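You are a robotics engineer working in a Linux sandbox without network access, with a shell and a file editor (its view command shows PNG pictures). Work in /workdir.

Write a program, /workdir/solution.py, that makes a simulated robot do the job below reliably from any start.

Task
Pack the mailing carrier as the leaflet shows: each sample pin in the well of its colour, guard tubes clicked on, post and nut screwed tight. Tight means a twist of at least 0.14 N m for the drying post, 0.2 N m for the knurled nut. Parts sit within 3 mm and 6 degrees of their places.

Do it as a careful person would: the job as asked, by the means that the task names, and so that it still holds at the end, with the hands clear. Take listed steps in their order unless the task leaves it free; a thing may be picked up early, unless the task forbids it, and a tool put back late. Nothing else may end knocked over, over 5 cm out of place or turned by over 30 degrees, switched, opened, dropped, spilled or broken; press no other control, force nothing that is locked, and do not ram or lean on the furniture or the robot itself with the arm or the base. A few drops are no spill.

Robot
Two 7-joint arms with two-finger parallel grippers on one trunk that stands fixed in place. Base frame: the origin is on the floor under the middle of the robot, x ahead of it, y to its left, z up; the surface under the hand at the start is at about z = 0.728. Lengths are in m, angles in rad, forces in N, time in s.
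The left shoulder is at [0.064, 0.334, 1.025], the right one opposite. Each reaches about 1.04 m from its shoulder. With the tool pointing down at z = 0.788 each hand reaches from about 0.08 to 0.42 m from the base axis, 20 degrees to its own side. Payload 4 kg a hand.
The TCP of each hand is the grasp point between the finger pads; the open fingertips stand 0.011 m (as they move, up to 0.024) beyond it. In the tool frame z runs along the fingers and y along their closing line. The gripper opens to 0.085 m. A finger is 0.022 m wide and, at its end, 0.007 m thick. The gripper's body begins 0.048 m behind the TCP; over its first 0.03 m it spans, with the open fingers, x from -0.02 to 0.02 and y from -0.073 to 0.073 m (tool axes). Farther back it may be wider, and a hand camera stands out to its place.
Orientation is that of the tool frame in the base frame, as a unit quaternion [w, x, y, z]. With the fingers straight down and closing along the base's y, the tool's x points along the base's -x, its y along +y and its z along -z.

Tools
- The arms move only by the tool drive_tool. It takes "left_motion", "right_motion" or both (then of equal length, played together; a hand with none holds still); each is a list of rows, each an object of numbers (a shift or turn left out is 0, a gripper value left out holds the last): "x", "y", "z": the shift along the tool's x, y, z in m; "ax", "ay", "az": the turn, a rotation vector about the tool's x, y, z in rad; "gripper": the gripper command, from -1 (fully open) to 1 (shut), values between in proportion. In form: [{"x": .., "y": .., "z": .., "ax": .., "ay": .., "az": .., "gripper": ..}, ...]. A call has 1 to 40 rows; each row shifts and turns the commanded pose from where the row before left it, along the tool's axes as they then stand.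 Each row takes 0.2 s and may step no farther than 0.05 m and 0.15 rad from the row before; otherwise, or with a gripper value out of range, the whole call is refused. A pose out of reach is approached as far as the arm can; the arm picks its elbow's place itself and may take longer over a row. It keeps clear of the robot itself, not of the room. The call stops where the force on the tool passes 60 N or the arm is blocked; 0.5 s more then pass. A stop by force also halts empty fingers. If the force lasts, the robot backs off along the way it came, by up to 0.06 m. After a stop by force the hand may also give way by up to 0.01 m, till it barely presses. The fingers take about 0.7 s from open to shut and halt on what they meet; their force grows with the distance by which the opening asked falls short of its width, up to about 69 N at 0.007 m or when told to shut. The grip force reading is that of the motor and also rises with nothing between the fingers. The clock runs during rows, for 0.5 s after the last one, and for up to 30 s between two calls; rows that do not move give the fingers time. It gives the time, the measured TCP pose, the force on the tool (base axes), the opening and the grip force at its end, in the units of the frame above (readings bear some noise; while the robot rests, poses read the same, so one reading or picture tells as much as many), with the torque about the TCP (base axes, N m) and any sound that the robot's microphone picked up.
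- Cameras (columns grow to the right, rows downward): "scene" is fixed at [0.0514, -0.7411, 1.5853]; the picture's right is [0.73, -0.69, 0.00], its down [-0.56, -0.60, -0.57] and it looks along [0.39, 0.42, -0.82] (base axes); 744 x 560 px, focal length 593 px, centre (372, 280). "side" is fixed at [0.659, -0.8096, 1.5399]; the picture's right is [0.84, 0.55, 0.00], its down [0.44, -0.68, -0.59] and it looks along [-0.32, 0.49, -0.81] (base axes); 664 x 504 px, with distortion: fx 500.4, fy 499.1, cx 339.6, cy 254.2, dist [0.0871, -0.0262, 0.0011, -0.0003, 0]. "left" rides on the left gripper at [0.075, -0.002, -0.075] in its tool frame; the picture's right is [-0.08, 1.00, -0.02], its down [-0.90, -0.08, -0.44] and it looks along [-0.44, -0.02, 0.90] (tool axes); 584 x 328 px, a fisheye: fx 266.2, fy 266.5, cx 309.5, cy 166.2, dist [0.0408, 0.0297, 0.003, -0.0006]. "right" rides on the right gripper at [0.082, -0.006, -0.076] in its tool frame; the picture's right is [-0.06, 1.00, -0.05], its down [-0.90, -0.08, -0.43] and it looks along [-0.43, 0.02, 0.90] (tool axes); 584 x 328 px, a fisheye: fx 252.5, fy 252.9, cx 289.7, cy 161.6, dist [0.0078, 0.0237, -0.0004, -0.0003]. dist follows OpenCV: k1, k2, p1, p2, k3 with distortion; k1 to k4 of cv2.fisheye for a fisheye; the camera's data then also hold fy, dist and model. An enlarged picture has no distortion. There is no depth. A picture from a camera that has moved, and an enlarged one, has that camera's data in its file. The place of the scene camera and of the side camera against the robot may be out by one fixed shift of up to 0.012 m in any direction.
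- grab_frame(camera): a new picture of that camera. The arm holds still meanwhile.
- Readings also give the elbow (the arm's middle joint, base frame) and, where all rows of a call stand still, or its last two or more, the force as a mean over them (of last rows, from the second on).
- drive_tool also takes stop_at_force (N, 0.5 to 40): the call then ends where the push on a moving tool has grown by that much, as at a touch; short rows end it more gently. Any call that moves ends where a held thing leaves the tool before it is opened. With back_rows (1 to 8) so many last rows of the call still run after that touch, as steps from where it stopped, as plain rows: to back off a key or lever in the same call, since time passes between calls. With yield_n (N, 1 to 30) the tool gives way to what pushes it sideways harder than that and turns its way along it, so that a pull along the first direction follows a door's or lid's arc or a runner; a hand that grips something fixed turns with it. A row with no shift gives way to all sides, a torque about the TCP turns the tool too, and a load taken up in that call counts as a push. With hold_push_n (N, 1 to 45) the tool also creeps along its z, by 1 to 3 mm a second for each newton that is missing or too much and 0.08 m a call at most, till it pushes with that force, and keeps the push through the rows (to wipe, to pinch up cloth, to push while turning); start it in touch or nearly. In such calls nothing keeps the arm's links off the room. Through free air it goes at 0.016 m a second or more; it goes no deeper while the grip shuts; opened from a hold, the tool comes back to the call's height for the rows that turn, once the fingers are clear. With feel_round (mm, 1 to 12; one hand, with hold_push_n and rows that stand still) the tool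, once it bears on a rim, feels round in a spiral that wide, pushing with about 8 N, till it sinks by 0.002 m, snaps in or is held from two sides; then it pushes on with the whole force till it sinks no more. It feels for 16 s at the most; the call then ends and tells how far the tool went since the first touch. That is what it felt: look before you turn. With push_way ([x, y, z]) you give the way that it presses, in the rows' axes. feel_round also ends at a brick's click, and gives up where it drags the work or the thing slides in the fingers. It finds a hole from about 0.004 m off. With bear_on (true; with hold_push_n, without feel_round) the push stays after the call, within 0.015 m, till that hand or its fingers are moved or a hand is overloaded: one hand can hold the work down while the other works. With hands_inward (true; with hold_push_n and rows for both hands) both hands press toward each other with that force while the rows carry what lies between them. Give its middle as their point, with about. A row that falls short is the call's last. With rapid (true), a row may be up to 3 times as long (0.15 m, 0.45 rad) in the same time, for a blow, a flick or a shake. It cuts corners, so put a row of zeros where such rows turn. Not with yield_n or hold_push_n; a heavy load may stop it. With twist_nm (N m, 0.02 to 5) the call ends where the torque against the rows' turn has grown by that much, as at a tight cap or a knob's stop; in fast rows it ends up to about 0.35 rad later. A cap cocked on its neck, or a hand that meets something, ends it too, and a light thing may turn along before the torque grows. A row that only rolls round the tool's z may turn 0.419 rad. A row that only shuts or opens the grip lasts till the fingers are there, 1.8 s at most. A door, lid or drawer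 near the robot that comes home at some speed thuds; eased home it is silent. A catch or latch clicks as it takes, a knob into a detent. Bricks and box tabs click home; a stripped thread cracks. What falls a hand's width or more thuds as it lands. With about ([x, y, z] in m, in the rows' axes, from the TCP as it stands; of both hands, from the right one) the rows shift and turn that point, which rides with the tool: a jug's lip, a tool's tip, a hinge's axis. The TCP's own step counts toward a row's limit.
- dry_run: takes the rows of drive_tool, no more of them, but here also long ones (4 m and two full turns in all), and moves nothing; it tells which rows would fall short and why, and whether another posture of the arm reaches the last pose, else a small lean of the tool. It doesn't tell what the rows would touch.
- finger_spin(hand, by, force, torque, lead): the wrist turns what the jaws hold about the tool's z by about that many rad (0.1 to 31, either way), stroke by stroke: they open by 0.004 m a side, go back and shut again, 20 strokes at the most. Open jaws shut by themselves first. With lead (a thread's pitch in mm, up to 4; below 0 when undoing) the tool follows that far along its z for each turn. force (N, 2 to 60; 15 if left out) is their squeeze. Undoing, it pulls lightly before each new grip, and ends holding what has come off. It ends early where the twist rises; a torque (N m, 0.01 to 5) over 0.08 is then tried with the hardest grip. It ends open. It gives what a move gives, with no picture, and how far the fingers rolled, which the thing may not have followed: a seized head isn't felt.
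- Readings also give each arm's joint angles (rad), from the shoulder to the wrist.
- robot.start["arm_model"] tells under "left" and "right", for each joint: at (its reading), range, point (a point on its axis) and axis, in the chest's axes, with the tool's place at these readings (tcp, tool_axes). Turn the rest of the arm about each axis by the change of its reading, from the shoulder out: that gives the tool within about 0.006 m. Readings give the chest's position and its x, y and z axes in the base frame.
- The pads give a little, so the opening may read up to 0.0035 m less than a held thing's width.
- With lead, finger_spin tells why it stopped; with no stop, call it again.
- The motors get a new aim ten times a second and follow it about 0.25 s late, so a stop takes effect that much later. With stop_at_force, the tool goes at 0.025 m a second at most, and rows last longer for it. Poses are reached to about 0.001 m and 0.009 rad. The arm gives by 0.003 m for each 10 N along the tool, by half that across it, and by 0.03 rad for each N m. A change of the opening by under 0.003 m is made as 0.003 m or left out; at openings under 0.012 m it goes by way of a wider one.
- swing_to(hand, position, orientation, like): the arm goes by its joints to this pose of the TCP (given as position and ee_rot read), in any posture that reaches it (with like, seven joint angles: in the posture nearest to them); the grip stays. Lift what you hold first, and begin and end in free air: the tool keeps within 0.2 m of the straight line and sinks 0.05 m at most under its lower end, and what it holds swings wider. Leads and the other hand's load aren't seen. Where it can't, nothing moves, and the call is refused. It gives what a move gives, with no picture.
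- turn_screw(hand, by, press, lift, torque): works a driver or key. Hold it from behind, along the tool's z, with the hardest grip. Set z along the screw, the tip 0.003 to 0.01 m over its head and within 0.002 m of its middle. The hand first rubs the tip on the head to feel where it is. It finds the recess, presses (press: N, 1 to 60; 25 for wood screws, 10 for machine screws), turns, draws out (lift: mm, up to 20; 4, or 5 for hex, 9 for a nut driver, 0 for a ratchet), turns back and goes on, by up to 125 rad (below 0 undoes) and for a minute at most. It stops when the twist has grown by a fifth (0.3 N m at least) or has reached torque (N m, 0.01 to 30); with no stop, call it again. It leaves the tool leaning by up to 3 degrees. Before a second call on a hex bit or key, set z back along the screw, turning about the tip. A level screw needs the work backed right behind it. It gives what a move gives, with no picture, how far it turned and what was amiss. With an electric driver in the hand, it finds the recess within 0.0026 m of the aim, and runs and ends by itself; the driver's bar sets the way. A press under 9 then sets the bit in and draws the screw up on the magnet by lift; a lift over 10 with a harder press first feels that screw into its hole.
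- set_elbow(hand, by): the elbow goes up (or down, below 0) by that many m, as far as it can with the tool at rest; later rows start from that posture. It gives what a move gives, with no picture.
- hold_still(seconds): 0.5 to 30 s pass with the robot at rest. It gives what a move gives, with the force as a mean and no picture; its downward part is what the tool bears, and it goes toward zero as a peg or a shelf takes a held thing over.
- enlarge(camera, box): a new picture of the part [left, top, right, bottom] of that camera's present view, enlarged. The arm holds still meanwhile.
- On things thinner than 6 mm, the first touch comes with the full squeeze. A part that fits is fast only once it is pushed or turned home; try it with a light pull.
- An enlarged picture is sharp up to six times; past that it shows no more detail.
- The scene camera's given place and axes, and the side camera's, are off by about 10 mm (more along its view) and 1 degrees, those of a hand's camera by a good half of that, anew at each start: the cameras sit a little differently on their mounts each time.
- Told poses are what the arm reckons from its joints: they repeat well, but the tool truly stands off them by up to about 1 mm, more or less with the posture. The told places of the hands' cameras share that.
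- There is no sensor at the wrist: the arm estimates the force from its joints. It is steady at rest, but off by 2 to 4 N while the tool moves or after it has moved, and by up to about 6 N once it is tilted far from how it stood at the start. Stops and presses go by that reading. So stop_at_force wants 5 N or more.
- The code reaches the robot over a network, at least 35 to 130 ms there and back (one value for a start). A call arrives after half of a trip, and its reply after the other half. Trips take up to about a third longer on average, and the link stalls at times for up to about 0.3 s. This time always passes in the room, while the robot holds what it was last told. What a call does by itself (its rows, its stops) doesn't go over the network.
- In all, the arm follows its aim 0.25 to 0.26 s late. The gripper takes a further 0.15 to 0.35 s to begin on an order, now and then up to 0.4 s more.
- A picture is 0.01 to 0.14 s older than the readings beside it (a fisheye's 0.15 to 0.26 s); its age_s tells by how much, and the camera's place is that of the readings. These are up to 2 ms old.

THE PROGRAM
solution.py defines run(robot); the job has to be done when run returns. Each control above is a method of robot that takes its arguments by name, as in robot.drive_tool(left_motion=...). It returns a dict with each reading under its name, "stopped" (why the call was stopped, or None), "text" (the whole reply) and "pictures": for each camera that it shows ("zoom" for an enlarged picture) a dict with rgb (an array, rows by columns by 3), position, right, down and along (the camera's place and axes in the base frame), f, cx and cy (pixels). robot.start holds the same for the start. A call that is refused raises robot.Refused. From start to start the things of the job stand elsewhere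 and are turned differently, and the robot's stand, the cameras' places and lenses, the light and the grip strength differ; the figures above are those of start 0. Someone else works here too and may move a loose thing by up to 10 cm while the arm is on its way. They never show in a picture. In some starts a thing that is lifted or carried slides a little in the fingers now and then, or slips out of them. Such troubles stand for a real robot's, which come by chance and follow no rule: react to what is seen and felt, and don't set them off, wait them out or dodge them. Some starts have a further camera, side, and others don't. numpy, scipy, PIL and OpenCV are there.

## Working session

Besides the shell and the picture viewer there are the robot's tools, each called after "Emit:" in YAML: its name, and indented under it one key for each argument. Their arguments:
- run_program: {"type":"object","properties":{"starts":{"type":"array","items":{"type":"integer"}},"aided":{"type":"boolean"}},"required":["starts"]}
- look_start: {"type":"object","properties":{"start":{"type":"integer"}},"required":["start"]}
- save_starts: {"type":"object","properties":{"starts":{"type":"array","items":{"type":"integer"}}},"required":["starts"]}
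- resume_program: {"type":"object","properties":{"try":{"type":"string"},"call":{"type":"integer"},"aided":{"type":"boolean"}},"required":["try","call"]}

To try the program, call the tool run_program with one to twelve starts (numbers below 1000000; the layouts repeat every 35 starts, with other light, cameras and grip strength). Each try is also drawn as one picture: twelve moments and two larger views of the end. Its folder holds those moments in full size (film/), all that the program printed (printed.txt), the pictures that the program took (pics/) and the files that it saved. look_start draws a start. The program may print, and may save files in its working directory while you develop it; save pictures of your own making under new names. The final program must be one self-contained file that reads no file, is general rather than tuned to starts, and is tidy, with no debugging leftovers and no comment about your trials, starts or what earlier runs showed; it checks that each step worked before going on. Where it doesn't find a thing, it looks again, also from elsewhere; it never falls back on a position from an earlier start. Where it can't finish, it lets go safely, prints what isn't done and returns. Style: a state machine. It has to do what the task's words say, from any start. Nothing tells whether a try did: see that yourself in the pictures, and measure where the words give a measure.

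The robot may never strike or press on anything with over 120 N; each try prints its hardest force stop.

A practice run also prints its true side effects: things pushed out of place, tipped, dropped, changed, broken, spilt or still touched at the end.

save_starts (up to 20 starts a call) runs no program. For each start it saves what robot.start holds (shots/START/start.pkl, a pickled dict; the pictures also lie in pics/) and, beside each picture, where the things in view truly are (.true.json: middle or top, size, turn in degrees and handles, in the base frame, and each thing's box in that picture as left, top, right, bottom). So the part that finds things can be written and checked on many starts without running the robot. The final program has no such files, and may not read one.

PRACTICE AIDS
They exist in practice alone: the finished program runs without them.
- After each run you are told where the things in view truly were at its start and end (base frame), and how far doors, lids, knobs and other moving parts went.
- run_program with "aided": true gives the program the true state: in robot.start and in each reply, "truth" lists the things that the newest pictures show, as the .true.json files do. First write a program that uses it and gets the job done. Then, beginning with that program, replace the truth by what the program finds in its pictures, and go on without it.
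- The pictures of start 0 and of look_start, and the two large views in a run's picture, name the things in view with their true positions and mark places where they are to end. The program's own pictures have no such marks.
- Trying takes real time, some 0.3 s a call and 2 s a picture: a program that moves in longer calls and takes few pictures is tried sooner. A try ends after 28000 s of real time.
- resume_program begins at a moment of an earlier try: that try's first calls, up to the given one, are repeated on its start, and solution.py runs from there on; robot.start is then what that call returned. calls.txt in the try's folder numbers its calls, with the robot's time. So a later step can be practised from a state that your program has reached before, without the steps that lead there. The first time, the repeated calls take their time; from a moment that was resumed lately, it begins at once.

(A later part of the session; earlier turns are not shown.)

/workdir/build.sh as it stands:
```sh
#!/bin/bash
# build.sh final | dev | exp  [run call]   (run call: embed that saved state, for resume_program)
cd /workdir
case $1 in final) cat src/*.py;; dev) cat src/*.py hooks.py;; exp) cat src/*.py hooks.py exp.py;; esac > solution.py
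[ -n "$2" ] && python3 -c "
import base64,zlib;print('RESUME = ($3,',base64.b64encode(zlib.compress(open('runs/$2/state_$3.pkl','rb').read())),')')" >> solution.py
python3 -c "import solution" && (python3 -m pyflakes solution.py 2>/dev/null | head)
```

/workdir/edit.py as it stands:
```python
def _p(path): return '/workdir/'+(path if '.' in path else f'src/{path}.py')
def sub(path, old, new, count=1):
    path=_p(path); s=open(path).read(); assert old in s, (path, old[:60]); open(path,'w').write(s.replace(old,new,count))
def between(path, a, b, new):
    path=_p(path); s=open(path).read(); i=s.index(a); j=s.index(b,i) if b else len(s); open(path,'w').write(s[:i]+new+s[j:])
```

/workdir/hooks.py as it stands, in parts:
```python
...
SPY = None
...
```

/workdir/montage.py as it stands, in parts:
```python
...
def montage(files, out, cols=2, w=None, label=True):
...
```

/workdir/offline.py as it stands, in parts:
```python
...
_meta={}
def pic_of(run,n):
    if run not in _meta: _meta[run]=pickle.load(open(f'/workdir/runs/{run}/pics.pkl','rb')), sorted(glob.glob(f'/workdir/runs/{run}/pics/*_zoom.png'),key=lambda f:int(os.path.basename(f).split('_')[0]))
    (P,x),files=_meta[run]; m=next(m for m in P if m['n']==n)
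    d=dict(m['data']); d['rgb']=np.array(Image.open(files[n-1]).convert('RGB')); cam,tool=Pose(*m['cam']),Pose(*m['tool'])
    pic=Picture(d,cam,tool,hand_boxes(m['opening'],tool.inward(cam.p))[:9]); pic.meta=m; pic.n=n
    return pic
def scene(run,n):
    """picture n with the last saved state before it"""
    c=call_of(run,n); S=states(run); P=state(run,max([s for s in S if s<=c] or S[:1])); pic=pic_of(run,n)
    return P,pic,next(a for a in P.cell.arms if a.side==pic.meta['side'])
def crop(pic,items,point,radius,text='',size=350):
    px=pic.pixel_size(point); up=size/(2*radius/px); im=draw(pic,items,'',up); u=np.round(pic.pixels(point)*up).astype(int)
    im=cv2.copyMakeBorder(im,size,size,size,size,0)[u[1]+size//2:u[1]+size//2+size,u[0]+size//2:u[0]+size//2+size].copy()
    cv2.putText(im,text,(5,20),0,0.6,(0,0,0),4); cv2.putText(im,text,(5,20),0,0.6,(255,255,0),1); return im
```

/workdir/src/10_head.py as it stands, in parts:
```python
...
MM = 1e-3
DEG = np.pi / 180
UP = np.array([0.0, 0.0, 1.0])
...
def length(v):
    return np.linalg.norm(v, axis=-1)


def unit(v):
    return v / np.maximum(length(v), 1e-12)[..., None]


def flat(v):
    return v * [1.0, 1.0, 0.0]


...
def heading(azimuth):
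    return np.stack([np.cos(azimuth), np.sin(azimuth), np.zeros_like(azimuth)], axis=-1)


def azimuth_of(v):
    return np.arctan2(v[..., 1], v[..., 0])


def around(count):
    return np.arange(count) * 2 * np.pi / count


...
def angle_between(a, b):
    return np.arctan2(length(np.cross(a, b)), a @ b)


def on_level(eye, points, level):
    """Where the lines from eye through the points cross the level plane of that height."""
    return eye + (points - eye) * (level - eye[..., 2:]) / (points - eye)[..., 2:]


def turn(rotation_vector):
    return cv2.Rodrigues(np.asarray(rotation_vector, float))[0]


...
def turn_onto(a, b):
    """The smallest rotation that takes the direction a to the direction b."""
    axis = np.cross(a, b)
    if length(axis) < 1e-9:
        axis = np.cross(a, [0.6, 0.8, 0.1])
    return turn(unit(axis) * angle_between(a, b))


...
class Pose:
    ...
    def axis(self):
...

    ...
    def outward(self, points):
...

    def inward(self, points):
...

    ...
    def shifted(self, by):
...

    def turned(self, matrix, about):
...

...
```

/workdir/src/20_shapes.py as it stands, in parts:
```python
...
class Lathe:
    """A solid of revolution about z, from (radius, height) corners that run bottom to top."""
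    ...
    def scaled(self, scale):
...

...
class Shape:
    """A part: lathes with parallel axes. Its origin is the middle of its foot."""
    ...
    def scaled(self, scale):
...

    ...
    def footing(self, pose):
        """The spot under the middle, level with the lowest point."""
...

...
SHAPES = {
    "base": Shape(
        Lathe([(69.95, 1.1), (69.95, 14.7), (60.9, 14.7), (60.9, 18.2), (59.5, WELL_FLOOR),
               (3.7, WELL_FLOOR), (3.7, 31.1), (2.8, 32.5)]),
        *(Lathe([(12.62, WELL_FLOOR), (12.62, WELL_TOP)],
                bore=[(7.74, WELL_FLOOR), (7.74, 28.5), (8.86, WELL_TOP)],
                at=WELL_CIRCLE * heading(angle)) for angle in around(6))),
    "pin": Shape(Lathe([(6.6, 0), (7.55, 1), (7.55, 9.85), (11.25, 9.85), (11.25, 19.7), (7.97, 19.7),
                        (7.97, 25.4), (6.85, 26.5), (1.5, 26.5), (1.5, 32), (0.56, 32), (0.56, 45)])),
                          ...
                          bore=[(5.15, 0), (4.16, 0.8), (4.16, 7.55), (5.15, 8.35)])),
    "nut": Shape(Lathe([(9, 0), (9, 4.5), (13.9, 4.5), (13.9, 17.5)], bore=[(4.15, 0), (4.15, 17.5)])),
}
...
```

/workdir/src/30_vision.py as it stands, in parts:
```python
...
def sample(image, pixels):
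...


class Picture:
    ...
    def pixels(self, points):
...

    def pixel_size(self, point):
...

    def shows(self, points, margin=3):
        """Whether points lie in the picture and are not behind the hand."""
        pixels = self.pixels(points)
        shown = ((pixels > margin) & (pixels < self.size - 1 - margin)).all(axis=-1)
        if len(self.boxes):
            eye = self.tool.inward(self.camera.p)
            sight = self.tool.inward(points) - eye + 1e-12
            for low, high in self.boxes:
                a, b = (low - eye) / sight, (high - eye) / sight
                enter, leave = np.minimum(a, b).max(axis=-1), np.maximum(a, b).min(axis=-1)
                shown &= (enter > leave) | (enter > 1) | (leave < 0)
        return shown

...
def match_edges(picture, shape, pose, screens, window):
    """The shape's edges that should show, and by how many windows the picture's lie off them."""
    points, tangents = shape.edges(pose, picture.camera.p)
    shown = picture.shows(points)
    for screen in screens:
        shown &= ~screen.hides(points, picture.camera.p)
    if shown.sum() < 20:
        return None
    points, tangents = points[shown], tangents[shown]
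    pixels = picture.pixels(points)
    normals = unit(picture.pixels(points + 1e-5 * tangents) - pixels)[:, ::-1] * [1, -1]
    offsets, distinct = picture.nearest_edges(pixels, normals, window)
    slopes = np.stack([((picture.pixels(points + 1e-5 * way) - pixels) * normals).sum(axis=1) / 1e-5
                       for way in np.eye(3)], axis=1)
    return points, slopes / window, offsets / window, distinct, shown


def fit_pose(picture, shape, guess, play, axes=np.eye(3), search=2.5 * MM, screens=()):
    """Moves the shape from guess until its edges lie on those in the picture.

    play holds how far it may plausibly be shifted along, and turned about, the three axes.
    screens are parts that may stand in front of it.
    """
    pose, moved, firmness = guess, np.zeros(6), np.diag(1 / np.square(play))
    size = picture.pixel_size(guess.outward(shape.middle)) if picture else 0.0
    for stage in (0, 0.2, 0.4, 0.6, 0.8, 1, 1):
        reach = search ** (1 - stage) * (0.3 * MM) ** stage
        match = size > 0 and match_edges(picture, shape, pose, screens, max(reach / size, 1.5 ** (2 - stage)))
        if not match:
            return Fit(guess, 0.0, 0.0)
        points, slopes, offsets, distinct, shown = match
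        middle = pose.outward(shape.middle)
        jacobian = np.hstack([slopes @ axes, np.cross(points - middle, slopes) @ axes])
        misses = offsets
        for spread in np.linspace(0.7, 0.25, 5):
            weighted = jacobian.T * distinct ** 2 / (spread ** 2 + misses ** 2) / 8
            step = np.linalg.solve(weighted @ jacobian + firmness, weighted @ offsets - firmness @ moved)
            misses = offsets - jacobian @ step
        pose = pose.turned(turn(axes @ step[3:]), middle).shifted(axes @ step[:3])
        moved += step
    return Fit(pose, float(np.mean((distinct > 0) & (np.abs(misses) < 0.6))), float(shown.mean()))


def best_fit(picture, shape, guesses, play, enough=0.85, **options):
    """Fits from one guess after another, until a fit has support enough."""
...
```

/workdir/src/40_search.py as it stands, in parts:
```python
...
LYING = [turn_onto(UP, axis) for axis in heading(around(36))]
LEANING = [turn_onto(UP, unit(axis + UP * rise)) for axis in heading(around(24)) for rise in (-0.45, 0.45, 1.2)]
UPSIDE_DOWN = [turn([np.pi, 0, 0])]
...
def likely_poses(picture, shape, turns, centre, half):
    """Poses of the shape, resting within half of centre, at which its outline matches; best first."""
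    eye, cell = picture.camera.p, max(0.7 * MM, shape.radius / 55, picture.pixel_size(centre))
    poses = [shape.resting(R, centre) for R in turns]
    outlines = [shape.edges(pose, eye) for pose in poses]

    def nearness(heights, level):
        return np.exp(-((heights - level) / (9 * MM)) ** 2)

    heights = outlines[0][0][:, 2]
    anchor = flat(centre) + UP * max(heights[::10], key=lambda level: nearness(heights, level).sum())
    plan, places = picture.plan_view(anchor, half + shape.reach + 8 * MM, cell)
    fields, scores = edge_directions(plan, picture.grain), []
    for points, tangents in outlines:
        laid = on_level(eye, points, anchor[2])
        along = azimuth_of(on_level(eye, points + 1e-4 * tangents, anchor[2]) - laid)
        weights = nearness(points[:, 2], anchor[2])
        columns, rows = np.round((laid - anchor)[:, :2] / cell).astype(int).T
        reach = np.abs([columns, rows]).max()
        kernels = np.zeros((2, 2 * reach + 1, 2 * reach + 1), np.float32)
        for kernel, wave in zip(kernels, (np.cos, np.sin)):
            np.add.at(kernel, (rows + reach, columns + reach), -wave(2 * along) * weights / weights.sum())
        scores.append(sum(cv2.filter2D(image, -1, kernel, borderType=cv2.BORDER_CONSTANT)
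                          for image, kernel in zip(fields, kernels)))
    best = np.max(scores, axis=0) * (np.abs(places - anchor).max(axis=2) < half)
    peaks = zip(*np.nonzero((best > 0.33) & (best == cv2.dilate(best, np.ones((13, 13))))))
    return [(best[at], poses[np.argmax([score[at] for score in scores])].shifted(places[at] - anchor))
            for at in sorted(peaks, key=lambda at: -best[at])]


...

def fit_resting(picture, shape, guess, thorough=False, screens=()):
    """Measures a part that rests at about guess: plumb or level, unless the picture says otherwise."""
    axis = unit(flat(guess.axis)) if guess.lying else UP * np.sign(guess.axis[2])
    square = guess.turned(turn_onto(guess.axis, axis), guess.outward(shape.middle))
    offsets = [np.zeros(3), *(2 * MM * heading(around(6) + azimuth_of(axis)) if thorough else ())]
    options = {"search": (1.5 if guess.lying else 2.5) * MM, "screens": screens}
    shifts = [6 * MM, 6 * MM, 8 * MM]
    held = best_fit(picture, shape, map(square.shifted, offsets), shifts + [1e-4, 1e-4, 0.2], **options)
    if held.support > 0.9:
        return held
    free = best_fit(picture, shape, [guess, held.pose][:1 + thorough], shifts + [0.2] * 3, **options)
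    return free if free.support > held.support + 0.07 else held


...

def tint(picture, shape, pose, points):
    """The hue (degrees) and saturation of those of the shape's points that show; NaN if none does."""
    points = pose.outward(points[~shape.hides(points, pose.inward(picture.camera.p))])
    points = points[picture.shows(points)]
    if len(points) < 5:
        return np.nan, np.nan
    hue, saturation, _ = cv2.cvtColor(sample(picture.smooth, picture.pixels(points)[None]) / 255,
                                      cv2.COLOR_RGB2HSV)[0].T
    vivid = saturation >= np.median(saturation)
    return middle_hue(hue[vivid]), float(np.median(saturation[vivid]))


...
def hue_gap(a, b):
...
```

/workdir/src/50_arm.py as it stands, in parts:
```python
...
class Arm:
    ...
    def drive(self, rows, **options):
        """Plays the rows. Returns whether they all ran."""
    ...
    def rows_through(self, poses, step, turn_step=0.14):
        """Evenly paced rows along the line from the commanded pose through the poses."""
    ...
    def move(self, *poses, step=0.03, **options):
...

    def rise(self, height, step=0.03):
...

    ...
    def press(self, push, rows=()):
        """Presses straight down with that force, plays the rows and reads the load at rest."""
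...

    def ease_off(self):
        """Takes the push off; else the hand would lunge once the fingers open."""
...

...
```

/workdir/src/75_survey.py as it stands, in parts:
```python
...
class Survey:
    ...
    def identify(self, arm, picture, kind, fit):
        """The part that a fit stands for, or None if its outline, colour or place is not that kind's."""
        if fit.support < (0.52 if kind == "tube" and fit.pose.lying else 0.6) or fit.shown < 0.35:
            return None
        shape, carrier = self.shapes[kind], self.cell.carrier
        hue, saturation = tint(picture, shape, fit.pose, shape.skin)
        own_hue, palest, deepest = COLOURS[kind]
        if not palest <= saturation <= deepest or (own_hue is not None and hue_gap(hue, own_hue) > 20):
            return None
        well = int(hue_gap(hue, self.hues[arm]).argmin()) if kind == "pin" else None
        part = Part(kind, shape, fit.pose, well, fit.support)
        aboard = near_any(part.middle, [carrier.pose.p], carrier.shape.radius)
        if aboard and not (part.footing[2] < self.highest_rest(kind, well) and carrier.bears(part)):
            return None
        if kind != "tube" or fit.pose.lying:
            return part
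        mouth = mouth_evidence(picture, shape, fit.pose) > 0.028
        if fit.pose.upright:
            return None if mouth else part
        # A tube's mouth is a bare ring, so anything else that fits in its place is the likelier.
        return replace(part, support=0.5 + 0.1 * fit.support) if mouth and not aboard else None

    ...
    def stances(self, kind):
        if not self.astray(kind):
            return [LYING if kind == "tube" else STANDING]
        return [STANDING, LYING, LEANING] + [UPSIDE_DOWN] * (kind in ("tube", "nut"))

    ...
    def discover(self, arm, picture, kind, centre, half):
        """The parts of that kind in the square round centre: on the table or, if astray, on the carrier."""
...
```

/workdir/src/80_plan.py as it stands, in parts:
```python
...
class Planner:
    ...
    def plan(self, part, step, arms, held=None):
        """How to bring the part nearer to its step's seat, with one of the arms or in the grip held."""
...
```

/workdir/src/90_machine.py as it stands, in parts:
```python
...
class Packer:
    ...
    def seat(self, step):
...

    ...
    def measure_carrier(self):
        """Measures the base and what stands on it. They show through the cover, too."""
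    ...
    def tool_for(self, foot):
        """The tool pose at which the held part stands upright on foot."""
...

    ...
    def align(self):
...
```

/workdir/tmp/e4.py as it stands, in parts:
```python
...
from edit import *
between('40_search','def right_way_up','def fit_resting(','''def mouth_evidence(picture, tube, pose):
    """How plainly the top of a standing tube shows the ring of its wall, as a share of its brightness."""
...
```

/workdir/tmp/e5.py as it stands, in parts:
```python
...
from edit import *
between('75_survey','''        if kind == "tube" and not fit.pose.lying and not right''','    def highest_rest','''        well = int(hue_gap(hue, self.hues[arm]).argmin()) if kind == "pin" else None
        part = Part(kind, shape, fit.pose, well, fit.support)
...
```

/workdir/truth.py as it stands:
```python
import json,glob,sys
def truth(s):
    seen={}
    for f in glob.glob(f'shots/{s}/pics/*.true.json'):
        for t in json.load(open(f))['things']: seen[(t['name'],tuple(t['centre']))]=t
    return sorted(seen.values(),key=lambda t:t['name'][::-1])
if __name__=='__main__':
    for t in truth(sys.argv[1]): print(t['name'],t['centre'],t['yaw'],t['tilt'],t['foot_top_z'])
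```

View /workdir/tmp/fits.png

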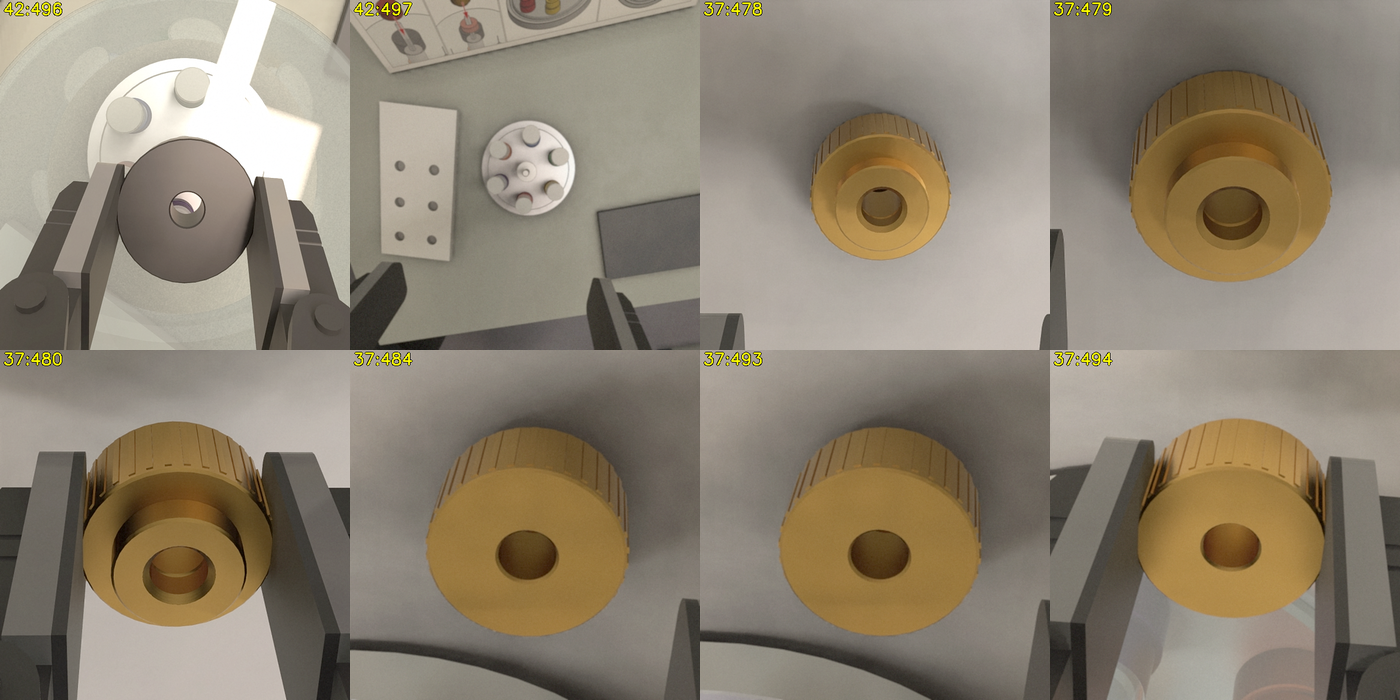

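```bash
cd /workdir && cp -r src tmp/src_015 && cat > tmp/e1.py <<'E'
from edit import *
sub('30_vision','''    normals = unit(picture.pixels(points + 1e-5 * tangents) - pixels)[:, ::-1] * [1, -1]
''','''    runs = picture.pixels(points + 1e-5 * tangents) - pixels
    normals = unit(runs)[:, ::-1] * [1, -1]
''')
sub('30_vision','offsets / window, distinct, shown\n','offsets / window, distinct, length(runs), shown\n')
sub('30_vision','points, slopes, offsets, distinct, shown = match','points, slopes, offsets, distinct, runs, shown = match')
sub('30_vision','float(np.mean((distinct > 0) & (np.abs(misses) < 0.6)))','float(np.average((distinct > 0) & (np.abs(misses) < 0.6), weights=runs))')
E
python3 -c "exec(open('tmp/e1.py').read())"
cat > tmp/t8.py <<'E'
exec(open('/workdir/offline.py').read())
# refine the pin's profile on side views
C=((45,101,(.521,.077,.737),(.868,-.496,0)),(45,102,(.521,.077,.737),(.868,-.496,0)),(46,118,(.441,.211,.74),(.104,.995,0)),(40,125,(.538,-.129,.726),(1,-.018,0)),(40,126,(.538,-.129,.726),(1,-.018,0)),(40,127,(.538,-.129,.726),(1,-.018,0)),(38,89,(.612,.073,.755),(-.531,.767,.361)),(43,77,(.656,-.135,.772),(.828,-.431,-.359)))
prof=SHAPES['pin'].lathes[0].outside/MM
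data=[]
for s,n,c,a in C:
    P,pic,arm=scene(f'015_start{s}',n); k=P.planner.mm/MM; R=turn_onto(UP,unit(np.array(a))); data.append([pic,k,Pose(np.array(c)-R[:,2]*0.0225*k,R)])
for it in range(5):
    rows={}
    sup=[]
    for d in data:
        pic,k,pose=d; sh=Shape(Lathe(prof)).scaled(k)
        f=best_fit(pic,sh,[pose.turned(turn(UP*y),pose.outward(sh.middle)) for y in (0,.05,-.05)],[6*MM]*3+[.2]*3,search=1*MM); d[2]=f.pose; sup.append((round(f.support,2),round(float(f.pose.axis[2]),2),round(pic.pixel_size(pose.p)/MM,2)))
        pts,sl,off,dis,runs,_=match_edges(pic,sh,f.pose,(),max(0.6*MM/pic.pixel_size(pose.p),1.5))
        L=f.pose.inward(pts)/MM/k; r=np.hypot(L[:,0],L[:,1]); rad=unit(flat(L))@f.pose.R.T
        for i in range(len(L)):
            if dis[i]<0.3: continue
            j=np.hypot(prof[:,0]-r[i],prof[:,1]-L[i,2]).argmin(); ring=abs(prof[j,1]-L[i,2])<0.02
            key=('z',j) if ring else ('r',int(np.abs(prof[:,0]-r[i]).argmin()))
            g=sl[i]@(f.pose.axis if ring else rad[i])
            if abs(g)>0.8*length(sl[i]): rows.setdefault(key,[]).append(off[i]/g/MM)
    if it in (0,4): print(sup); print({f'{a}{j}':(round(float(np.median(v)),2),len(v)) for (a,j),v in sorted(rows.items())})
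    new=prof.copy()
    for z in set(prof[:,1]):
        v=sum((v for (a,j),v in rows.items() if a=='z' and prof[j,1]==z),[])
        if len(v)>15: new[prof[:,1]==z,1]+=np.median(v)
    new[:,1]-=new[4,1]-19.7; prof=new
print(prof.round(2).tolist())
E
python3 tmp/t8.py
```

```text
[(0.65, -0.02, np.float64(0.6)), (0.6, -0.01, np.float64(0.61)), (0.57, 0.04, np.float64(0.57)), (0.68, -0.04, np.float64(0.6)), (0.71, 0.01, np.float64(0.59)), (0.24, -0.06, np.float64(0.19)), (0.78, 0.36, np.float64(0.54)), (0.66, -0.36, np.float64(0.52))]
{'r1': (0.03, 100), 'r3': (-0.01, 179), 'r5': (-0.06, 61), 'r8': (-0.16, 70), 'r10': (0.08, 219), 'z0': (0.26, 148), 'z1': (-0.1, 110), 'z2': (0.04, 60), 'z3': (-0.23, 168), 'z4': (0.05, 142), 'z5': (-0.09, 77), 'z6': (0.67, 61), 'z7': (0.0, 178)}
[(0.72, -0.05, np.float64(0.6)), (0.64, -0.02, np.float64(0.62)), (0.59, 0.1, np.float64(0.58)), (0.76, -0.05, np.float64(0.6)), (0.76, -0.05, np.float64(0.6)), (0.31, -0.01, np.float64(0.2)), (0.81, 0.36, np.float64(0.55)), (0.71, -0.41, np.float64(0.52))]
{'r1': (0.05, 104), 'r3': (0.05, 182), 'r5': (-0.01, 66), 'r8': (-0.03, 69), 'r10': (0.1, 219), 'z0': (0.08, 146), 'z1': (0.01, 131), 'z2': (-0.24, 59), 'z3': (-0.01, 169), 'z4': (0.02, 142), 'z5': (-0.21, 78), 'z6': (0.03, 161), 'z7': (0.02, 126)}
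[[6.6, 0.48], [7.55, 0.71], [7.55, 9.4], [11.25, 9.4], [11.25, 19.7], [7.97, 19.7], [7.97, 26.53], [6.85, 26.51], [1.5, 26.51], [1.5, 31.96], [0.56, 31.96], [0.56, 44.96]]
```

```bash
cd /workdir && cat > tmp/e2.py <<'E'
from edit import *
sub('20_shapes','(7.55, 9.85), (11.25, 9.85)','(7.55, 9.7), (11.25, 9.7)')
sub('40_search','''def fit_resting(''','''def core_saturation(picture, pin, pose):
    """How deep the colour is over the middle of a pin at that pose; an empty well is pale there."""
    ring = pose.outward(0.4 * pin.radius * heading(around(16)) + UP * 0.45 * pin.height)
    return float(np.percentile(picture.hues_at(ring)[1], 30))


def fit_resting(''')
sub('40_search','''    hue, saturation, _ = cv2.cvtColor(sample(picture.smooth, picture.pixels(points)[None]) / 255,
                                      cv2.COLOR_RGB2HSV)[0].T
''','''    hue, saturation = picture.hues_at(points)
''')
sub('30_vision','''    def shows(self''','''    def hues_at(self, points):
        """The hues, in degrees, and the saturations."""
        return cv2.cvtColor(sample(self.smooth, self.pixels(points)[None]) / 255, cv2.COLOR_RGB2HSV)[0].T[:2]

    def shows(self''')
sub('75_survey','''(0.52 if kind == "tube" and fit.pose.lying else 0.6)''','''(0.52 if fit.pose.lying else 0.6)''')
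sub('75_survey','''        well = int(hue_gap''','''        if kind == "pin" and core_saturation(picture, shape, fit.pose) < 0.6 * saturation:
            return None
        well = int(hue_gap''')
E
python3 -c "exec(open('tmp/e2.py').read())"
cat > falltest.py <<'E'
exec(open('/workdir/offline.py').read())
if os.path.exists('/workdir/tmp/patch.py'): exec(open('/workdir/tmp/patch.py').read())
T={35:(80,(.424,-.251,.748)),38:(89,(.612,.073,.755)),39:(222,None),40:(125,(.539,-.129,.727)),41:(161,'?'),43:(77,(.656,-.135,.772)),44:(79,'?'),45:(101,(.521,.077,.737)),46:(118,(.441,.211,.74))}
for s in map(int,sys.argv[1:]):
    n0,c=T[s]; run=f'015_start{s}'; done=0
    for n in range(n0,n0+12):
        P,pic,arm=scene(run,n)
        if pic.meta['by'][-1] not in('scan',): continue
        if isinstance(c,tuple) and np.abs(flat(pic.meta['point']-c)).max()>0.09 and done>1: continue
        S=P.survey; S.fallen|={'pin'}; t=time.time(); F=sorted(filter(None,S.discover(arm,pic,'pin',pic.meta['point'],0.095)),key=lambda f:-f.support); K=[]
        for f in F:
            if not any(length(f.middle-k.middle)<0.016 for k in K): K.append(f)
        known=[p for p in P.cell.parts if p.kind=='pin' and p.support]
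        K=[f for f in K if not any(length(f.middle-p.middle)<0.015 and f.pose.upright and p.well==f.well for p in known)]
        inview=isinstance(c,tuple) and np.abs(flat(pic.meta['point']-c)).max()<0.09
        print(s,n,f'{time.time()-t:.0f}s','IN' if inview else '', [(('T' if isinstance(c,tuple) and length(f.middle-c)<0.012 else '')+str(f.well),*np.round(f.middle*1e3).astype(int).tolist(),round(f.support,2),round(float(f.pose.axis[2]),1)) for f in K],flush=True)
        done+=1
        if done>=4: break
E
export OMP_NUM_THREADS=1; (python3 falltest.py 35 38 39 40 41 > tmp/a.txt 2>&1 &  python3 falltest.py 43 44 45 46 > tmp/b.txt 2>&1; wait); cat tmp/a.txt tmp/b.txt | tr -d "',"
```

```text
35 80 9s IN [(2 462 -230 786 0.9 1.0)]
35 81 11s  []
35 82 10s IN []
35 83 10s IN [(4 519 -281 783 0.77 1.0) (T1 423 -250 744 0.55 -0.2)]
38 89 9s IN []
38 90 7s IN []
38 91 8s IN [(0 621 60 751 0.55 -0.3)]
38 92 8s IN [(T0 612 74 756 0.76 0.4)]
39 222 6s  []
39 223 6s  []
39 224 6s  []
39 226 6s  []
40 125 7s IN [(T4 538 -129 727 0.67 -0.0)]
40 126 6s IN [(T4 540 -130 728 0.71 0.0)]
40 133 7s IN [(T4 539 -129 730 0.65 -0.0)]
41 161 6s  []
41 162 6s  []
41 163 6s  []
41 164 6s  []
43 77 12s IN [(T3 656 -135 772 0.65 -0.4)]
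43 78 14s IN []
43 79 12s IN [(T3 657 -135 773 0.68 -0.4)]
44 79 9s  []
44 80 9s  []
44 81 8s  []
44 82 8s  []
45 101 6s IN [(T0 521 77 737 0.63 -0.0)]
45 102 7s  []
45 103 7s IN [(T0 521 77 738 0.76 -0.0)]
45 104 7s IN [(T0 521 77 738 0.6 -0.0)]
46 118 2s IN [(T5 441 211 741 0.55 0.0)]
46 119 2s IN []
46 120 2s IN []
46 124 2s IN []
```

```bash
cd /workdir && cat > tmp/t9.py <<'E'
exec(open('/workdir/offline.py').read())
ims=[]
for s,n,c in ((35,80,(.462,-.230,.786)),(35,83,(.519,-.281,.783))):
    P,pic,arm=scene(f'015_start{s}',n); sh=P.survey.shapes['pin']; c=np.array(c)
    f=fit_resting(pic,sh,Pose(c-sh.middle,np.eye(3)),screens=[P.cell.carrier]); print(f.support,f.shown,core_saturation(pic,sh,f.pose),tint(pic,sh,f.pose,sh.skin))
    ims+=[crop(pic,[(sh,f.pose)],c,0.03,f'{f.support:.2f}')]
for s,n,c in ((35,82,(.424,-.251,.748)),(38,90,(.612,.073,.755)),(43,78,(.656,-.135,.772)),(46,119,(.441,.211,.74)),(46,120,(.441,.211,.74)),(46,124,(.441,.211,.74))):
    P,pic,arm=scene(f'015_start{s}',n); ims+=[crop(pic,[],np.array(c),0.03,f'{s}:{n} {pic.pixel_size(np.array(c))/MM:.2f}')]
montage(ims,'/workdir/tmp/fits.png',4,300)
E
python3 tmp/t9.py
```

```text
0.8830567231981689 1.0 0.21143729984760284 (np.float32(-133.04364), 0.3093171715736389)
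0.8764681394742255 1.0 0.17571404576301575 (np.float32(-46.323807), 0.27751463651657104)
```

View /workdir/tmp/fits.png

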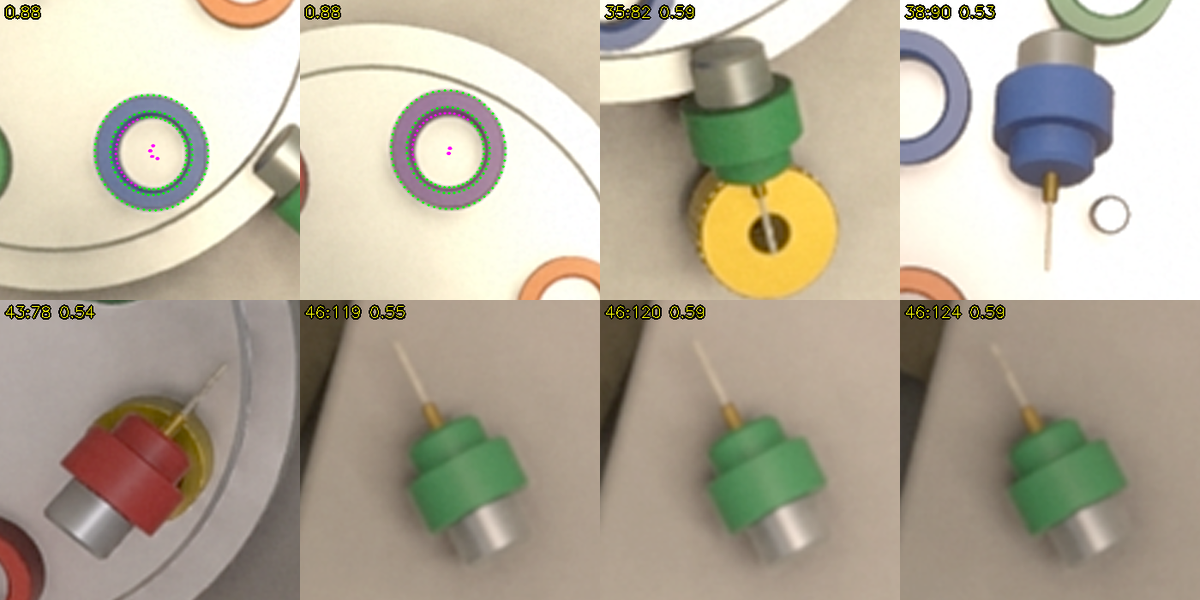

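```bash
cd /workdir && cat > tmp/t10.py <<'E'
exec(open('/workdir/offline.py').read())
if os.path.exists('/workdir/tmp/patch.py'): exec(open('/workdir/tmp/patch.py').read())
T={35:((80,82,83),(.424,-.251,.748),(-.95,-.15,-.12)),38:((89,90,91,92),(.612,.073,.755),(-.531,.767,.361)),40:((125,126,133),(.539,-.129,.727),(1,-.018,0)),43:((77,78,79),(.656,-.135,.772),(.828,-.431,-.359)),45:((101,103,104),(.521,.077,.737),(.868,-.496,0)),46:((118,119,120,124),(.441,.211,.74),(.104,.995,0))}
ims=[]
for s,(ns,c,a) in T.items():
  for n in ns:
    P,pic,arm=scene(f'015_start{s}',n); sh=P.survey.shapes['pin']; c=np.array(c); a=unit(np.array(a)); true=Pose(c-a*sh.height/2,turn_onto(UP,a)); car=[P.cell.carrier]
    ft=best_fit(pic,sh,[true.turned(turn(UP*y),c).shifted(d) for y in (0,.1,-.1) for d in (np.zeros(3),*heading(around(4))*MM*1.5)],[6*MM]*3+[.2]*3,search=1.5*MM,screens=car)
    out=[]
    for turns in (LYING,LEANING):
        L=likely_poses(pic,sh,turns,flat(pic.meta['point'])+UP*(sh.footing(true)[2]+0.003),0.095)
        for i,(sc,g) in enumerate(L):
            if length(g.outward(sh.middle)-c)<0.011 and g.axis@a>0.7: out.append((i,round(float(sc),2),round(angle_between(g.axis,ft.pose.axis)/DEG),round(fit_resting(pic,sh,g,screens=car).support,2)))
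    print(s,n,'true',round(ft.support,2),out,len(L))
    if s==46 or n in(82,): ims.append(crop(pic,[(sh,ft.pose)],c,0.03,f'{ft.support:.2f}'))
montage(ims[:4],'/workdir/tmp/fits.png',4,300)
E
python3 tmp/t10.py
```

```text
35 80 true 0.63 [(0, 0.37, 16, 0.41)] 16
35 82 true 0.65 [(11, 0.42, 20, 0.51)] 14
35 83 true 0.66 [(12, 0.45, 20, 0.57)] 19
38 89 true 0.78 [(12, 0.45, 30, 0.41)] 23
38 90 true 0.76 [(9, 0.46, 30, 0.42)] 21
38 91 true 0.74 [(5, 0.55, 30, 0.45)] 24
38 92 true 0.77 [(6, 0.53, 5, 0.76)] 25
40 125 true 0.67 [(0, 0.43, 2, 0.67)] 15
40 126 true 0.71 [(0, 0.4, 1, 0.72)] 8
40 133 true 0.73 [(0, 0.41, 2, 0.65)] 9
43 77 true 0.67 [(14, 0.45, 4, 0.67)] 21
43 78 true 0.71 [] 9
43 79 true 0.68 [(15, 0.49, 4, 0.67)] 21
45 101 true 0.66 [(0, 0.4, 1, 0.64)] 12
45 103 true 0.77 [(0, 0.47, 1, 0.77)] 19
45 104 true 0.64 [(0, 0.36, 5, 0.6)] 16
46 118 true 0.58 [(0, 0.34, 5, 0.56)] 12
46 119 true 0.57 [(0, 0.33, 4, 0.56), (8, 0.33, 27, 0.43)] 9
46 120 true 0.54 [(0, 0.36, 5, 0.3)] 5
46 124 true 0.52 [(3, 0.38, 27, 0.21)] 5
```

View /workdir/tmp/fits.png

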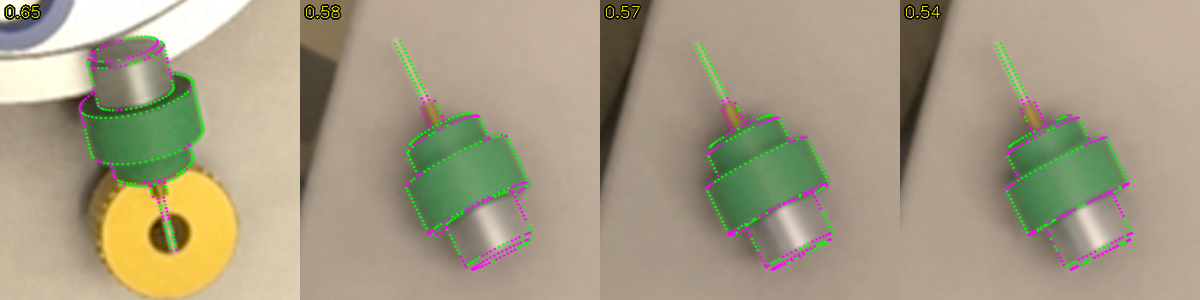

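```bash
cd /workdir && cat > tmp/t11.py <<'E'
exec(open('/workdir/offline.py').read())
src=open('/workdir/src/40_search.py').read()
T={35:((80,82,83),(.424,-.251,.748),(-.95,-.15,-.12)),38:((89,90,91,92),(.612,.073,.755),(-.531,.767,.361)),40:((125,126,133),(.539,-.129,.727),(1,-.018,0)),43:((77,78,79),(.656,-.135,.772),(.828,-.431,-.359)),45:((101,103,104),(.521,.077,.737),(.868,-.496,0)),46:((118,119,120,124),(.441,.211,.74),(.104,.995,0))}
D=[]
for s,(ns,c,a) in T.items():
  for n in ns:
    P,pic,arm=scene(f'015_start{s}',n); sh=P.survey.shapes['pin']; c=np.array(c); a=unit(np.array(a)); true=Pose(c-a*sh.height/2,turn_onto(UP,a)); car=[P.cell.carrier]
    ft=best_fit(pic,sh,[true.turned(turn(UP*y),c).shifted(d) for y in (0,.1,-.1) for d in (np.zeros(3),*heading(around(4))*MM*1.5)],[6*MM]*3+[.2]*3,search=1.5*MM,screens=car)
    D.append((pic,sh,ft.pose,car))
def variant(name,*subs):
    s=src
    for a,b in subs: assert a in s,a; s=s.replace(a,b)
    exec(s,globals()); out=[]
    for pic,sh,true,car in D:
        c=true.outward(sh.middle); best=(0,)
        for turns in (LYING,LEANING):
            for i,(sc,g) in enumerate(likely_poses(pic,sh,turns,flat(c)+UP*(sh.footing(true)[2]+0.003),0.03)):
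                if length(g.outward(sh.middle)-c)<0.013 and g.axis@true.axis>0.7: best=max(best,(round(fit_resting(pic,sh,g,screens=car).support*100),round(float(sc)*100),round(angle_between(g.axis,true.axis)/DEG)))
        out.append('/'.join(map(str,best)))
    print(name,' '.join(out))
fore=('''along = azimuth_of(on_level(eye, points + 1e-4 * tangents, anchor[2]) - laid)
        weights = nearness(points[:, 2], anchor[2])''','''runs = on_level(eye, points + 1e-4 * tangents, anchor[2]) - laid
        along, weights = azimuth_of(runs), length(runs) * nearness(points[:, 2], anchor[2])''')
wide=('(9 * MM)) ** 2','(16 * MM)) ** 2')
fine=('for axis in heading(around(24)) for rise','for axis in heading(around(40)) for rise')
variant('base'); variant('fore',fore); variant('fore+wide',fore,wide); variant('f+w+fine',fore,wide,fine)
variant('f+w+coarse',fore,wide,('max(0.7 * MM,','max(1.0 * MM,'))
E
python3 tmp/t11.py
```

```text
base 41/40/16 0 65/33/7 77/46/5 41/46/29 46/52/30 76/48/5 67/49/2 71/52/1 71/44/2 67/49/4 66/47/6 67/50/4 64/38/1 77/48/1 60/40/5 55/39/5 54/36/4 50/36/5 42/36/4
fore 57/35/7 65/35/7 65/36/7 77/46/5 76/46/5 72/51/5 76/49/5 67/57/2 71/59/1 71/51/2 66/51/4 66/58/6 67/52/4 64/45/1 77/56/1 60/46/5 56/41/5 54/39/4 50/38/5 42/39/4
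fore+wide 57/36/7 65/35/7 65/37/7 77/47/5 75/46/5 72/50/5 76/48/5 67/58/2 71/58/1 71/52/2 67/50/4 66/55/6 67/52/4 64/46/1 77/56/1 60/47/5 56/42/5 54/39/4 52/39/5 42/40/4
f+w+fine 57/36/7 65/35/7 65/37/7 77/58/3 75/60/3 73/58/3 77/57/3 67/58/2 71/58/1 71/52/2 64/54/3 67/60/5 67/51/3 64/46/1 77/56/1 60/47/5 56/42/5 54/39/4 52/39/5 42/40/4
f+w+coarse 39/33/16 0 66/33/7 77/44/5 76/44/5 46/53/30 76/45/5 67/52/2 71/46/1 65/49/2 67/45/4 67/50/6 67/49/4 64/39/1 77/50/1 60/40/5 55/38/5 55/38/4 52/38/5 44/36/4
```

```bash
cd /workdir && cat > tmp/e3.py <<'E'
from edit import *
sub('40_search','''along = azimuth_of(on_level(eye, points + 1e-4 * tangents, anchor[2]) - laid)
        weights = nearness(points[:, 2], anchor[2])''','''runs = on_level(eye, points + 1e-4 * tangents, anchor[2]) - laid
        along, weights = azimuth_of(runs), length(runs) * nearness(points[:, 2], anchor[2])''')
sub('40_search','for axis in heading(around(24)) for rise','for axis in heading(around(30)) for rise')
between('40_search','def core_saturation','def fit_resting(','''def paint_evidence(picture, shape, pose, hue, saturation):
    """What share of the middle of a part at that pose shows its colour; an empty well's does not."""
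    hues, saturations = picture.hues_at(pose.outward(0.55 * shape.radius * heading(around(24)) + shape.middle))
    return float(np.mean((hue_gap(hues, hue) < 25) & (saturations > 0.4 * saturation)))


''')
sub('75_survey','''        if kind == "pin" and core_saturation(picture, shape, fit.pose) < 0.6 * saturation:
''','''        if palest and paint_evidence(picture, shape, fit.pose, hue, saturation) < 0.72:
''')
sub('75_survey','(0.52 if fit.pose.lying else 0.6)','(0.5 if fit.pose.lying else 0.6)')
E
python3 -c "exec(open('tmp/e3.py').read())"; cat scantest.py; export OMP_NUM_THREADS=1; (python3 scantest.py 0 1 2 3 4 5 > tmp/a.txt 2>&1 &  python3 scantest.py 6 7 8 9 10 11 > tmp/b.txt 2>&1; wait); cat tmp/a.txt tmp/b.txt | tr -d "'," | cut -c1-300 | head -60
```

```text
exec(open('/workdir/dev.py').read())
from truth import truth
class R: pass
KIND={'sample pin':'pin','guard tube':'tube','drying post':'post','carrier cover':'cover','sealing washer':'washer'}
LOG=[]
_id=Survey.identify
def identify(self,arm,picture,kind,fit):
    p=_id(self,arm,picture,kind,fit)
    if fit and fit.support>0.45 and fit.shown>.6:
        m=fit.pose.outward(self.shapes[kind].middle); d=min([length((m-np.array(t['centre']))*[1,1,.4]) for t in T if KIND.get(' '.join(t['name'].split()[-2:]))==kind] or [9])
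        h,sa=tint(picture,self.shapes[kind],fit.pose,self.shapes[kind].skin)
        LOG.append((s,picture.n,kind,d<.005,fit.support,h,sa,np.sort(hue_gap(h,self.hues[arm]))[:2],m))
    return p
Survey.identify=identify
for s in map(int,sys.argv[1:]):
    t0=time.time(); T=truth(s)
    pics,extra=load(s); r=R(); r.start=pickle.load(open(f'shots/{s}/start.pkl','rb'))
    cell=Cell(r); sc=extra['scale']; shapes={k:v.scaled(sc) for k,v in SHAPES.items()}
    cell.carrier=Part('base',shapes['base'],Pose(*extra['base'])); cell.table=extra['base'][0][2]
    f=f'tmp/pre{s}.pkl'
    if not os.path.exists(f):
        hues=[]
        for arm in cell.arms:
            H=[]
            for p in pics:
                if p.meta['radius']==0.085 and p.meta['side']==arm.side:
                    g=spot_carrier(p,shapes['base'],cell.carrier.pose.p,0.04,[-.01,0,.01])
                    if g:
                        g=g@Pose(np.zeros(3),turn(UP*np.round(azimuth_of((g.R.T@cell.carrier.pose.R)[:,0])/(60*DEG))*60*DEG)); H.append(well_hues(p,shapes['base'],g))
            hues.append(middle_hue(H))
        W=[p for p in pics if p.meta['radius']==0.24]
        E=[relief(W[i:i+3],W[i].meta['point'],0.24) for i in range(0,12,3)]
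        pickle.dump((hues,np.vstack(E),np.vstack([e*0+W[3*i].camera.p for i,e in enumerate(E)])),open(f,'wb'))
    hues,edges,eyes=pickle.load(open(f,'rb'))
    sv=Survey(cell,shapes,dict(zip(cell.arms,hues)),leaflet_steps(sc)); sv.edges,sv.eyes=edges,eyes; sv.redraw()
    sv.sheet,sv.along=leaflet_sheet(sv.edges,cell.table); t0=time.time(); n=0; most=0
    for p in pics:
        if p.meta['radius']==0.125:
            arm=[a for a in cell.arms if a.side==p.meta['side']][0]; arm.look=lambda *a: p
            sv.scan(arm,p.meta['point'],0.11); n+=1
    odd=[(p.kind,np.round(p.middle*1e3).astype(int).tolist(),round(p.support,2)) for p in cell.parts if not p.support or min([length((p.middle-np.array(t['centre']))*[1,1,.4]) for t in T if KIND.get(' '.join(t['name'].split()[-2:]))==p.kind] or [9])>.005]
    print(s,len(cell.parts),'missing',sv.missing(),'cpu/tile',round((time.time()-t0)/n,2),odd)
    pickle.dump(dict(scale=sc,base=extra['base'],edges=sv.edges,sheet=sv.sheet,parts=[(p.kind,p.well,p.pose.p,p.pose.R) for p in cell.parts]),open(f'tmp/scene{s}.pkl','wb'))
pickle.dump(LOG,open(f'tmp/scanlog{sys.argv[1]}.pkl','wb'))
0 16 missing 0 cpu/tile 1.37 [(nut [408 -254 730] 0.88)]
1 16 missing 0 cpu/tile 1.62 [(nut [508 -196 749] 0.81)]
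2 16 missing 0 cpu/tile 1.53 [(nut [672 -335 752] 0.84)]
3 15 missing 1 cpu/tile 1.54 [(nut [568 -124 740] 0.91) (tube [704 137 734] 0.68)]
4 16 missing 0 cpu/tile 1.48 [(nut [494 -217 746] 0.91)]
5 15 missing 1 cpu/tile 1.45 [(nut [420 -206 727] 0.89)]
6 16 missing 0 cpu/tile 1.39 [(nut [750 -39 746] 0.88)]
7 16 missing 0 cpu/tile 1.45 [(tube [511 -176 733] 0.55) (nut [739 -326 740] 0.78)]
8 16 missing 0 cpu/tile 1.66 [(nut [481 -265 739] 0.97)]
9 16 missing 0 cpu/tile 1.58 [(nut [578 58 737] 0.76)]
10 16 missing 0 cpu/tile 1.51 [(nut [228 -214 743] 0.79) (tube [398 -155 748] 0.68) (tube [281 68 740] 0.63)]
11 16 missing 0 cpu/tile 1.51 [(nut [638 -181 749] 0.86)]
```

```bash
cd /workdir && cat > tmp/t12.py <<'E'
exec(open('/workdir/offline.py').read())
SH=Shape(Lathe([(9, 0), (9, 4.5), (13.9, 4.5), (13.9, 17.5)], bore=[(5.3,0),(4.15, 1.1), (4.15, 17.5)]))
ims=[]
run='015_start37'; pic_of(run,478); F=_meta[run][0][1]['fits']
for n,c in ((463,None),(464,None),(476,(.535,-.066,.746)),(477,(.535,-.066,.746)),(478,None),(479,None),(481,(.559,-.048,.745)),(482,(.559,-.048,.745)),(483,None),(484,None),(492,None),(493,None)):
    P,pic,arm=scene(run,n); sh=SH.scaled(P.planner.mm/MM)
    g=Pose(*max((f for f in F if f['n']==n),key=lambda f:f['support'])['pose']) if c is None else Pose(np.array(c)-sh.middle,np.eye(3))
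    a=fit_resting(pic,sh,g,True); b=fit_resting(pic,sh,a.pose@Pose(UP*1.257*sh.height,UPSIDE_DOWN[0]))
    print(n,round(a.support,2),round(b.support,2),'foot',round((sh.footing(a.pose)[2]-P.cell.table)/MM,1),round((sh.footing(b.pose)[2]-P.cell.table)/MM,1))
    if n in (477,479,484): ims.append(crop(pic,[(sh,b.pose)],a.pose.outward(sh.middle),0.02,f'{b.support:.2f}'))
    if n==484: ims.append(crop(pic,[(sh,a.pose)],a.pose.outward(sh.middle),0.02,f'{a.support:.2f}'))
montage(ims[:4],'/workdir/tmp/fits.png',4,330)
E
python3 tmp/t12.py
```

```text
463 0.86 0.46 foot 9.9 14.1
464 0.89 0.42 foot 9.7 14.2
476 0.33 0.26 foot 2.2 10.9
477 0.61 0.78 foot -9.5 -7.3
478 0.76 0.72 foot -3.4 2.2
479 0.84 0.78 foot -3.5 1.1
481 1.0 0.46 foot -6.2 -0.6
482 0.9 0.6 foot -3.0 0.2
483 0.81 0.4 foot -0.4 3.9
484 0.85 0.43 foot 0.5 5.0
492 0.82 0.44 foot 0.0 4.4
493 0.86 0.44 foot 0.4 4.9
```

View /workdir/tmp/fits.png

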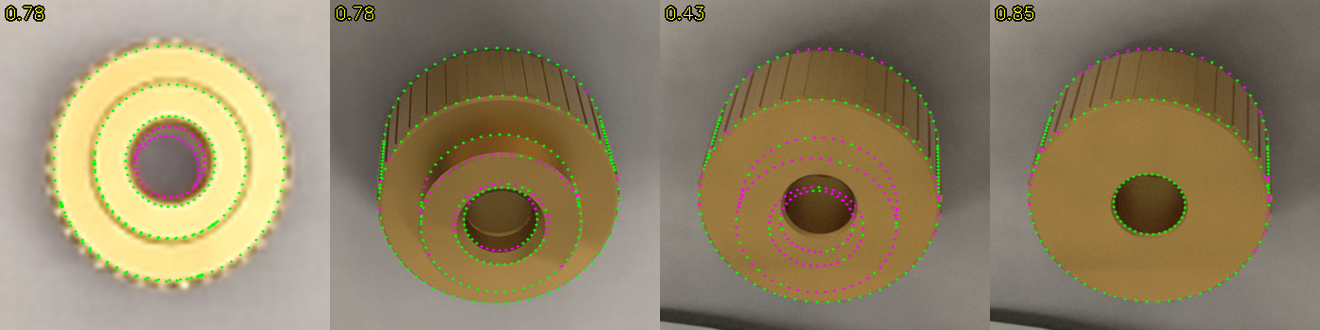

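```bash
cd /workdir && cp exp.py exp_drops.py && cat > tmp/e4.py <<'E'
from edit import *
sub('20_shapes','''(13.9, 17.5)], bore=[(4.15, 0), (4.15, 17.5)])),''','''(13.9, 17.5)],
                       bore=[(5.3, 0), (4.15, 1.1), (4.15, 17.5)])),''')
sub('40_search','''def tint(''','''def fit_collar(picture, nut, fit):
    """A standing nut's collar shows only when it is on top, so that way up counts if it fits nearly as well."""
    other = fit_resting(picture, nut, fit.pose @ Pose(UP * 1.26 * nut.height, UPSIDE_DOWN[0]))
    below, on_top = (fit, other) if fit.pose.upright else (other, fit)
    return on_top if on_top.support > 0.8 * below.support else below


def tint(''')
sub('75_survey','''        hue, saturation = tint(picture, shape, fit.pose, shape.skin)
''','''        if kind == "nut" and not fit.pose.lying:
            fit = fit_collar(picture, shape, fit)
        hue, saturation = tint(picture, shape, fit.pose, shape.skin)
''')
sub('75_survey','''[UPSIDE_DOWN] * (kind in ("tube", "nut"))''','''[UPSIDE_DOWN] * (kind == "tube")''')
E
python3 -c "exec(open('tmp/e4.py').read())"
cat > exp.py <<'E'

def main(P):
    arm = P.arm; rng = np.random.default_rng(1); k = 0
    def circle(r, n=8):
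        return arm.rows_through([arm.aim.shifted(r * h) for h in heading(around(6))] + [arm.aim.shifted(r * heading(0.0)), arm.aim], r * 0.8)
    def rock(a):
        f = (arm.aim @ arm.in_hand).p
        return arm.rows_through([arm.aim.turned(turn(a * h), f) for h in heading(around(6))] + [arm.aim], 0.01, a * 0.7)
    def twist(a):
        f = (arm.aim @ arm.in_hand).p
        return arm.rows_through([arm.aim.turned(turn(a * s * UP), f) for s in (1, -1, 0)], 0.01, a * 0.5)
    def feel(w):
        arm.pressing = True; arm.drive([{}] * 6, hold_push_n=9, feel_round=w, push_way=(-arm.tool.R[2]).tolist())
    V = [('feel2', lambda: feel(2)), ('circ.8', lambda: arm.press(6, circle(0.8 * MM))), ('twist', lambda: arm.press(8, twist(0.12))), ('circ1.5', lambda: arm.press(6, circle(1.5 * MM))), ('rock', lambda: arm.press(7, rock(0.03)))]
    for trial in range(26):
        P.align(); c0 = P.cell.carrier.pose
        goal = P.tool_for(P.seat(P.plan.step) + 0.35 * MM * heading(rng.uniform(0, 6.3)))
        ok = arm.move(goal.shifted(UP * 0.012), goal.shifted(-UP * 1.5 * MM), step=0.002, stop_at_force=8)
        h = lambda: round(float(((arm.tool @ arm.in_hand).p - P.seat(P.plan.step))[2] / MM), 1)
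        if h() > 3:
            name, f = V[k % len(V)]; k += 1; h0, t0 = h(), SPY.t; f(); arm.ease_off(); P.measure_carrier()
            print(name, h0, '->', h(), 't', round(SPY.t - t0, 1), 'moved', round(float(length(flat(P.cell.carrier.pose.p - c0.p)) / MM), 1), round(angle_between(c0.R[:, 0], P.cell.carrier.pose.R[:, 0]) / DEG, 1))
        else: print('in', end=' ')
        arm.rise(0.02, step=0.005)
E
./build.sh exp 015_start39 329
```

```text
(no output)
```

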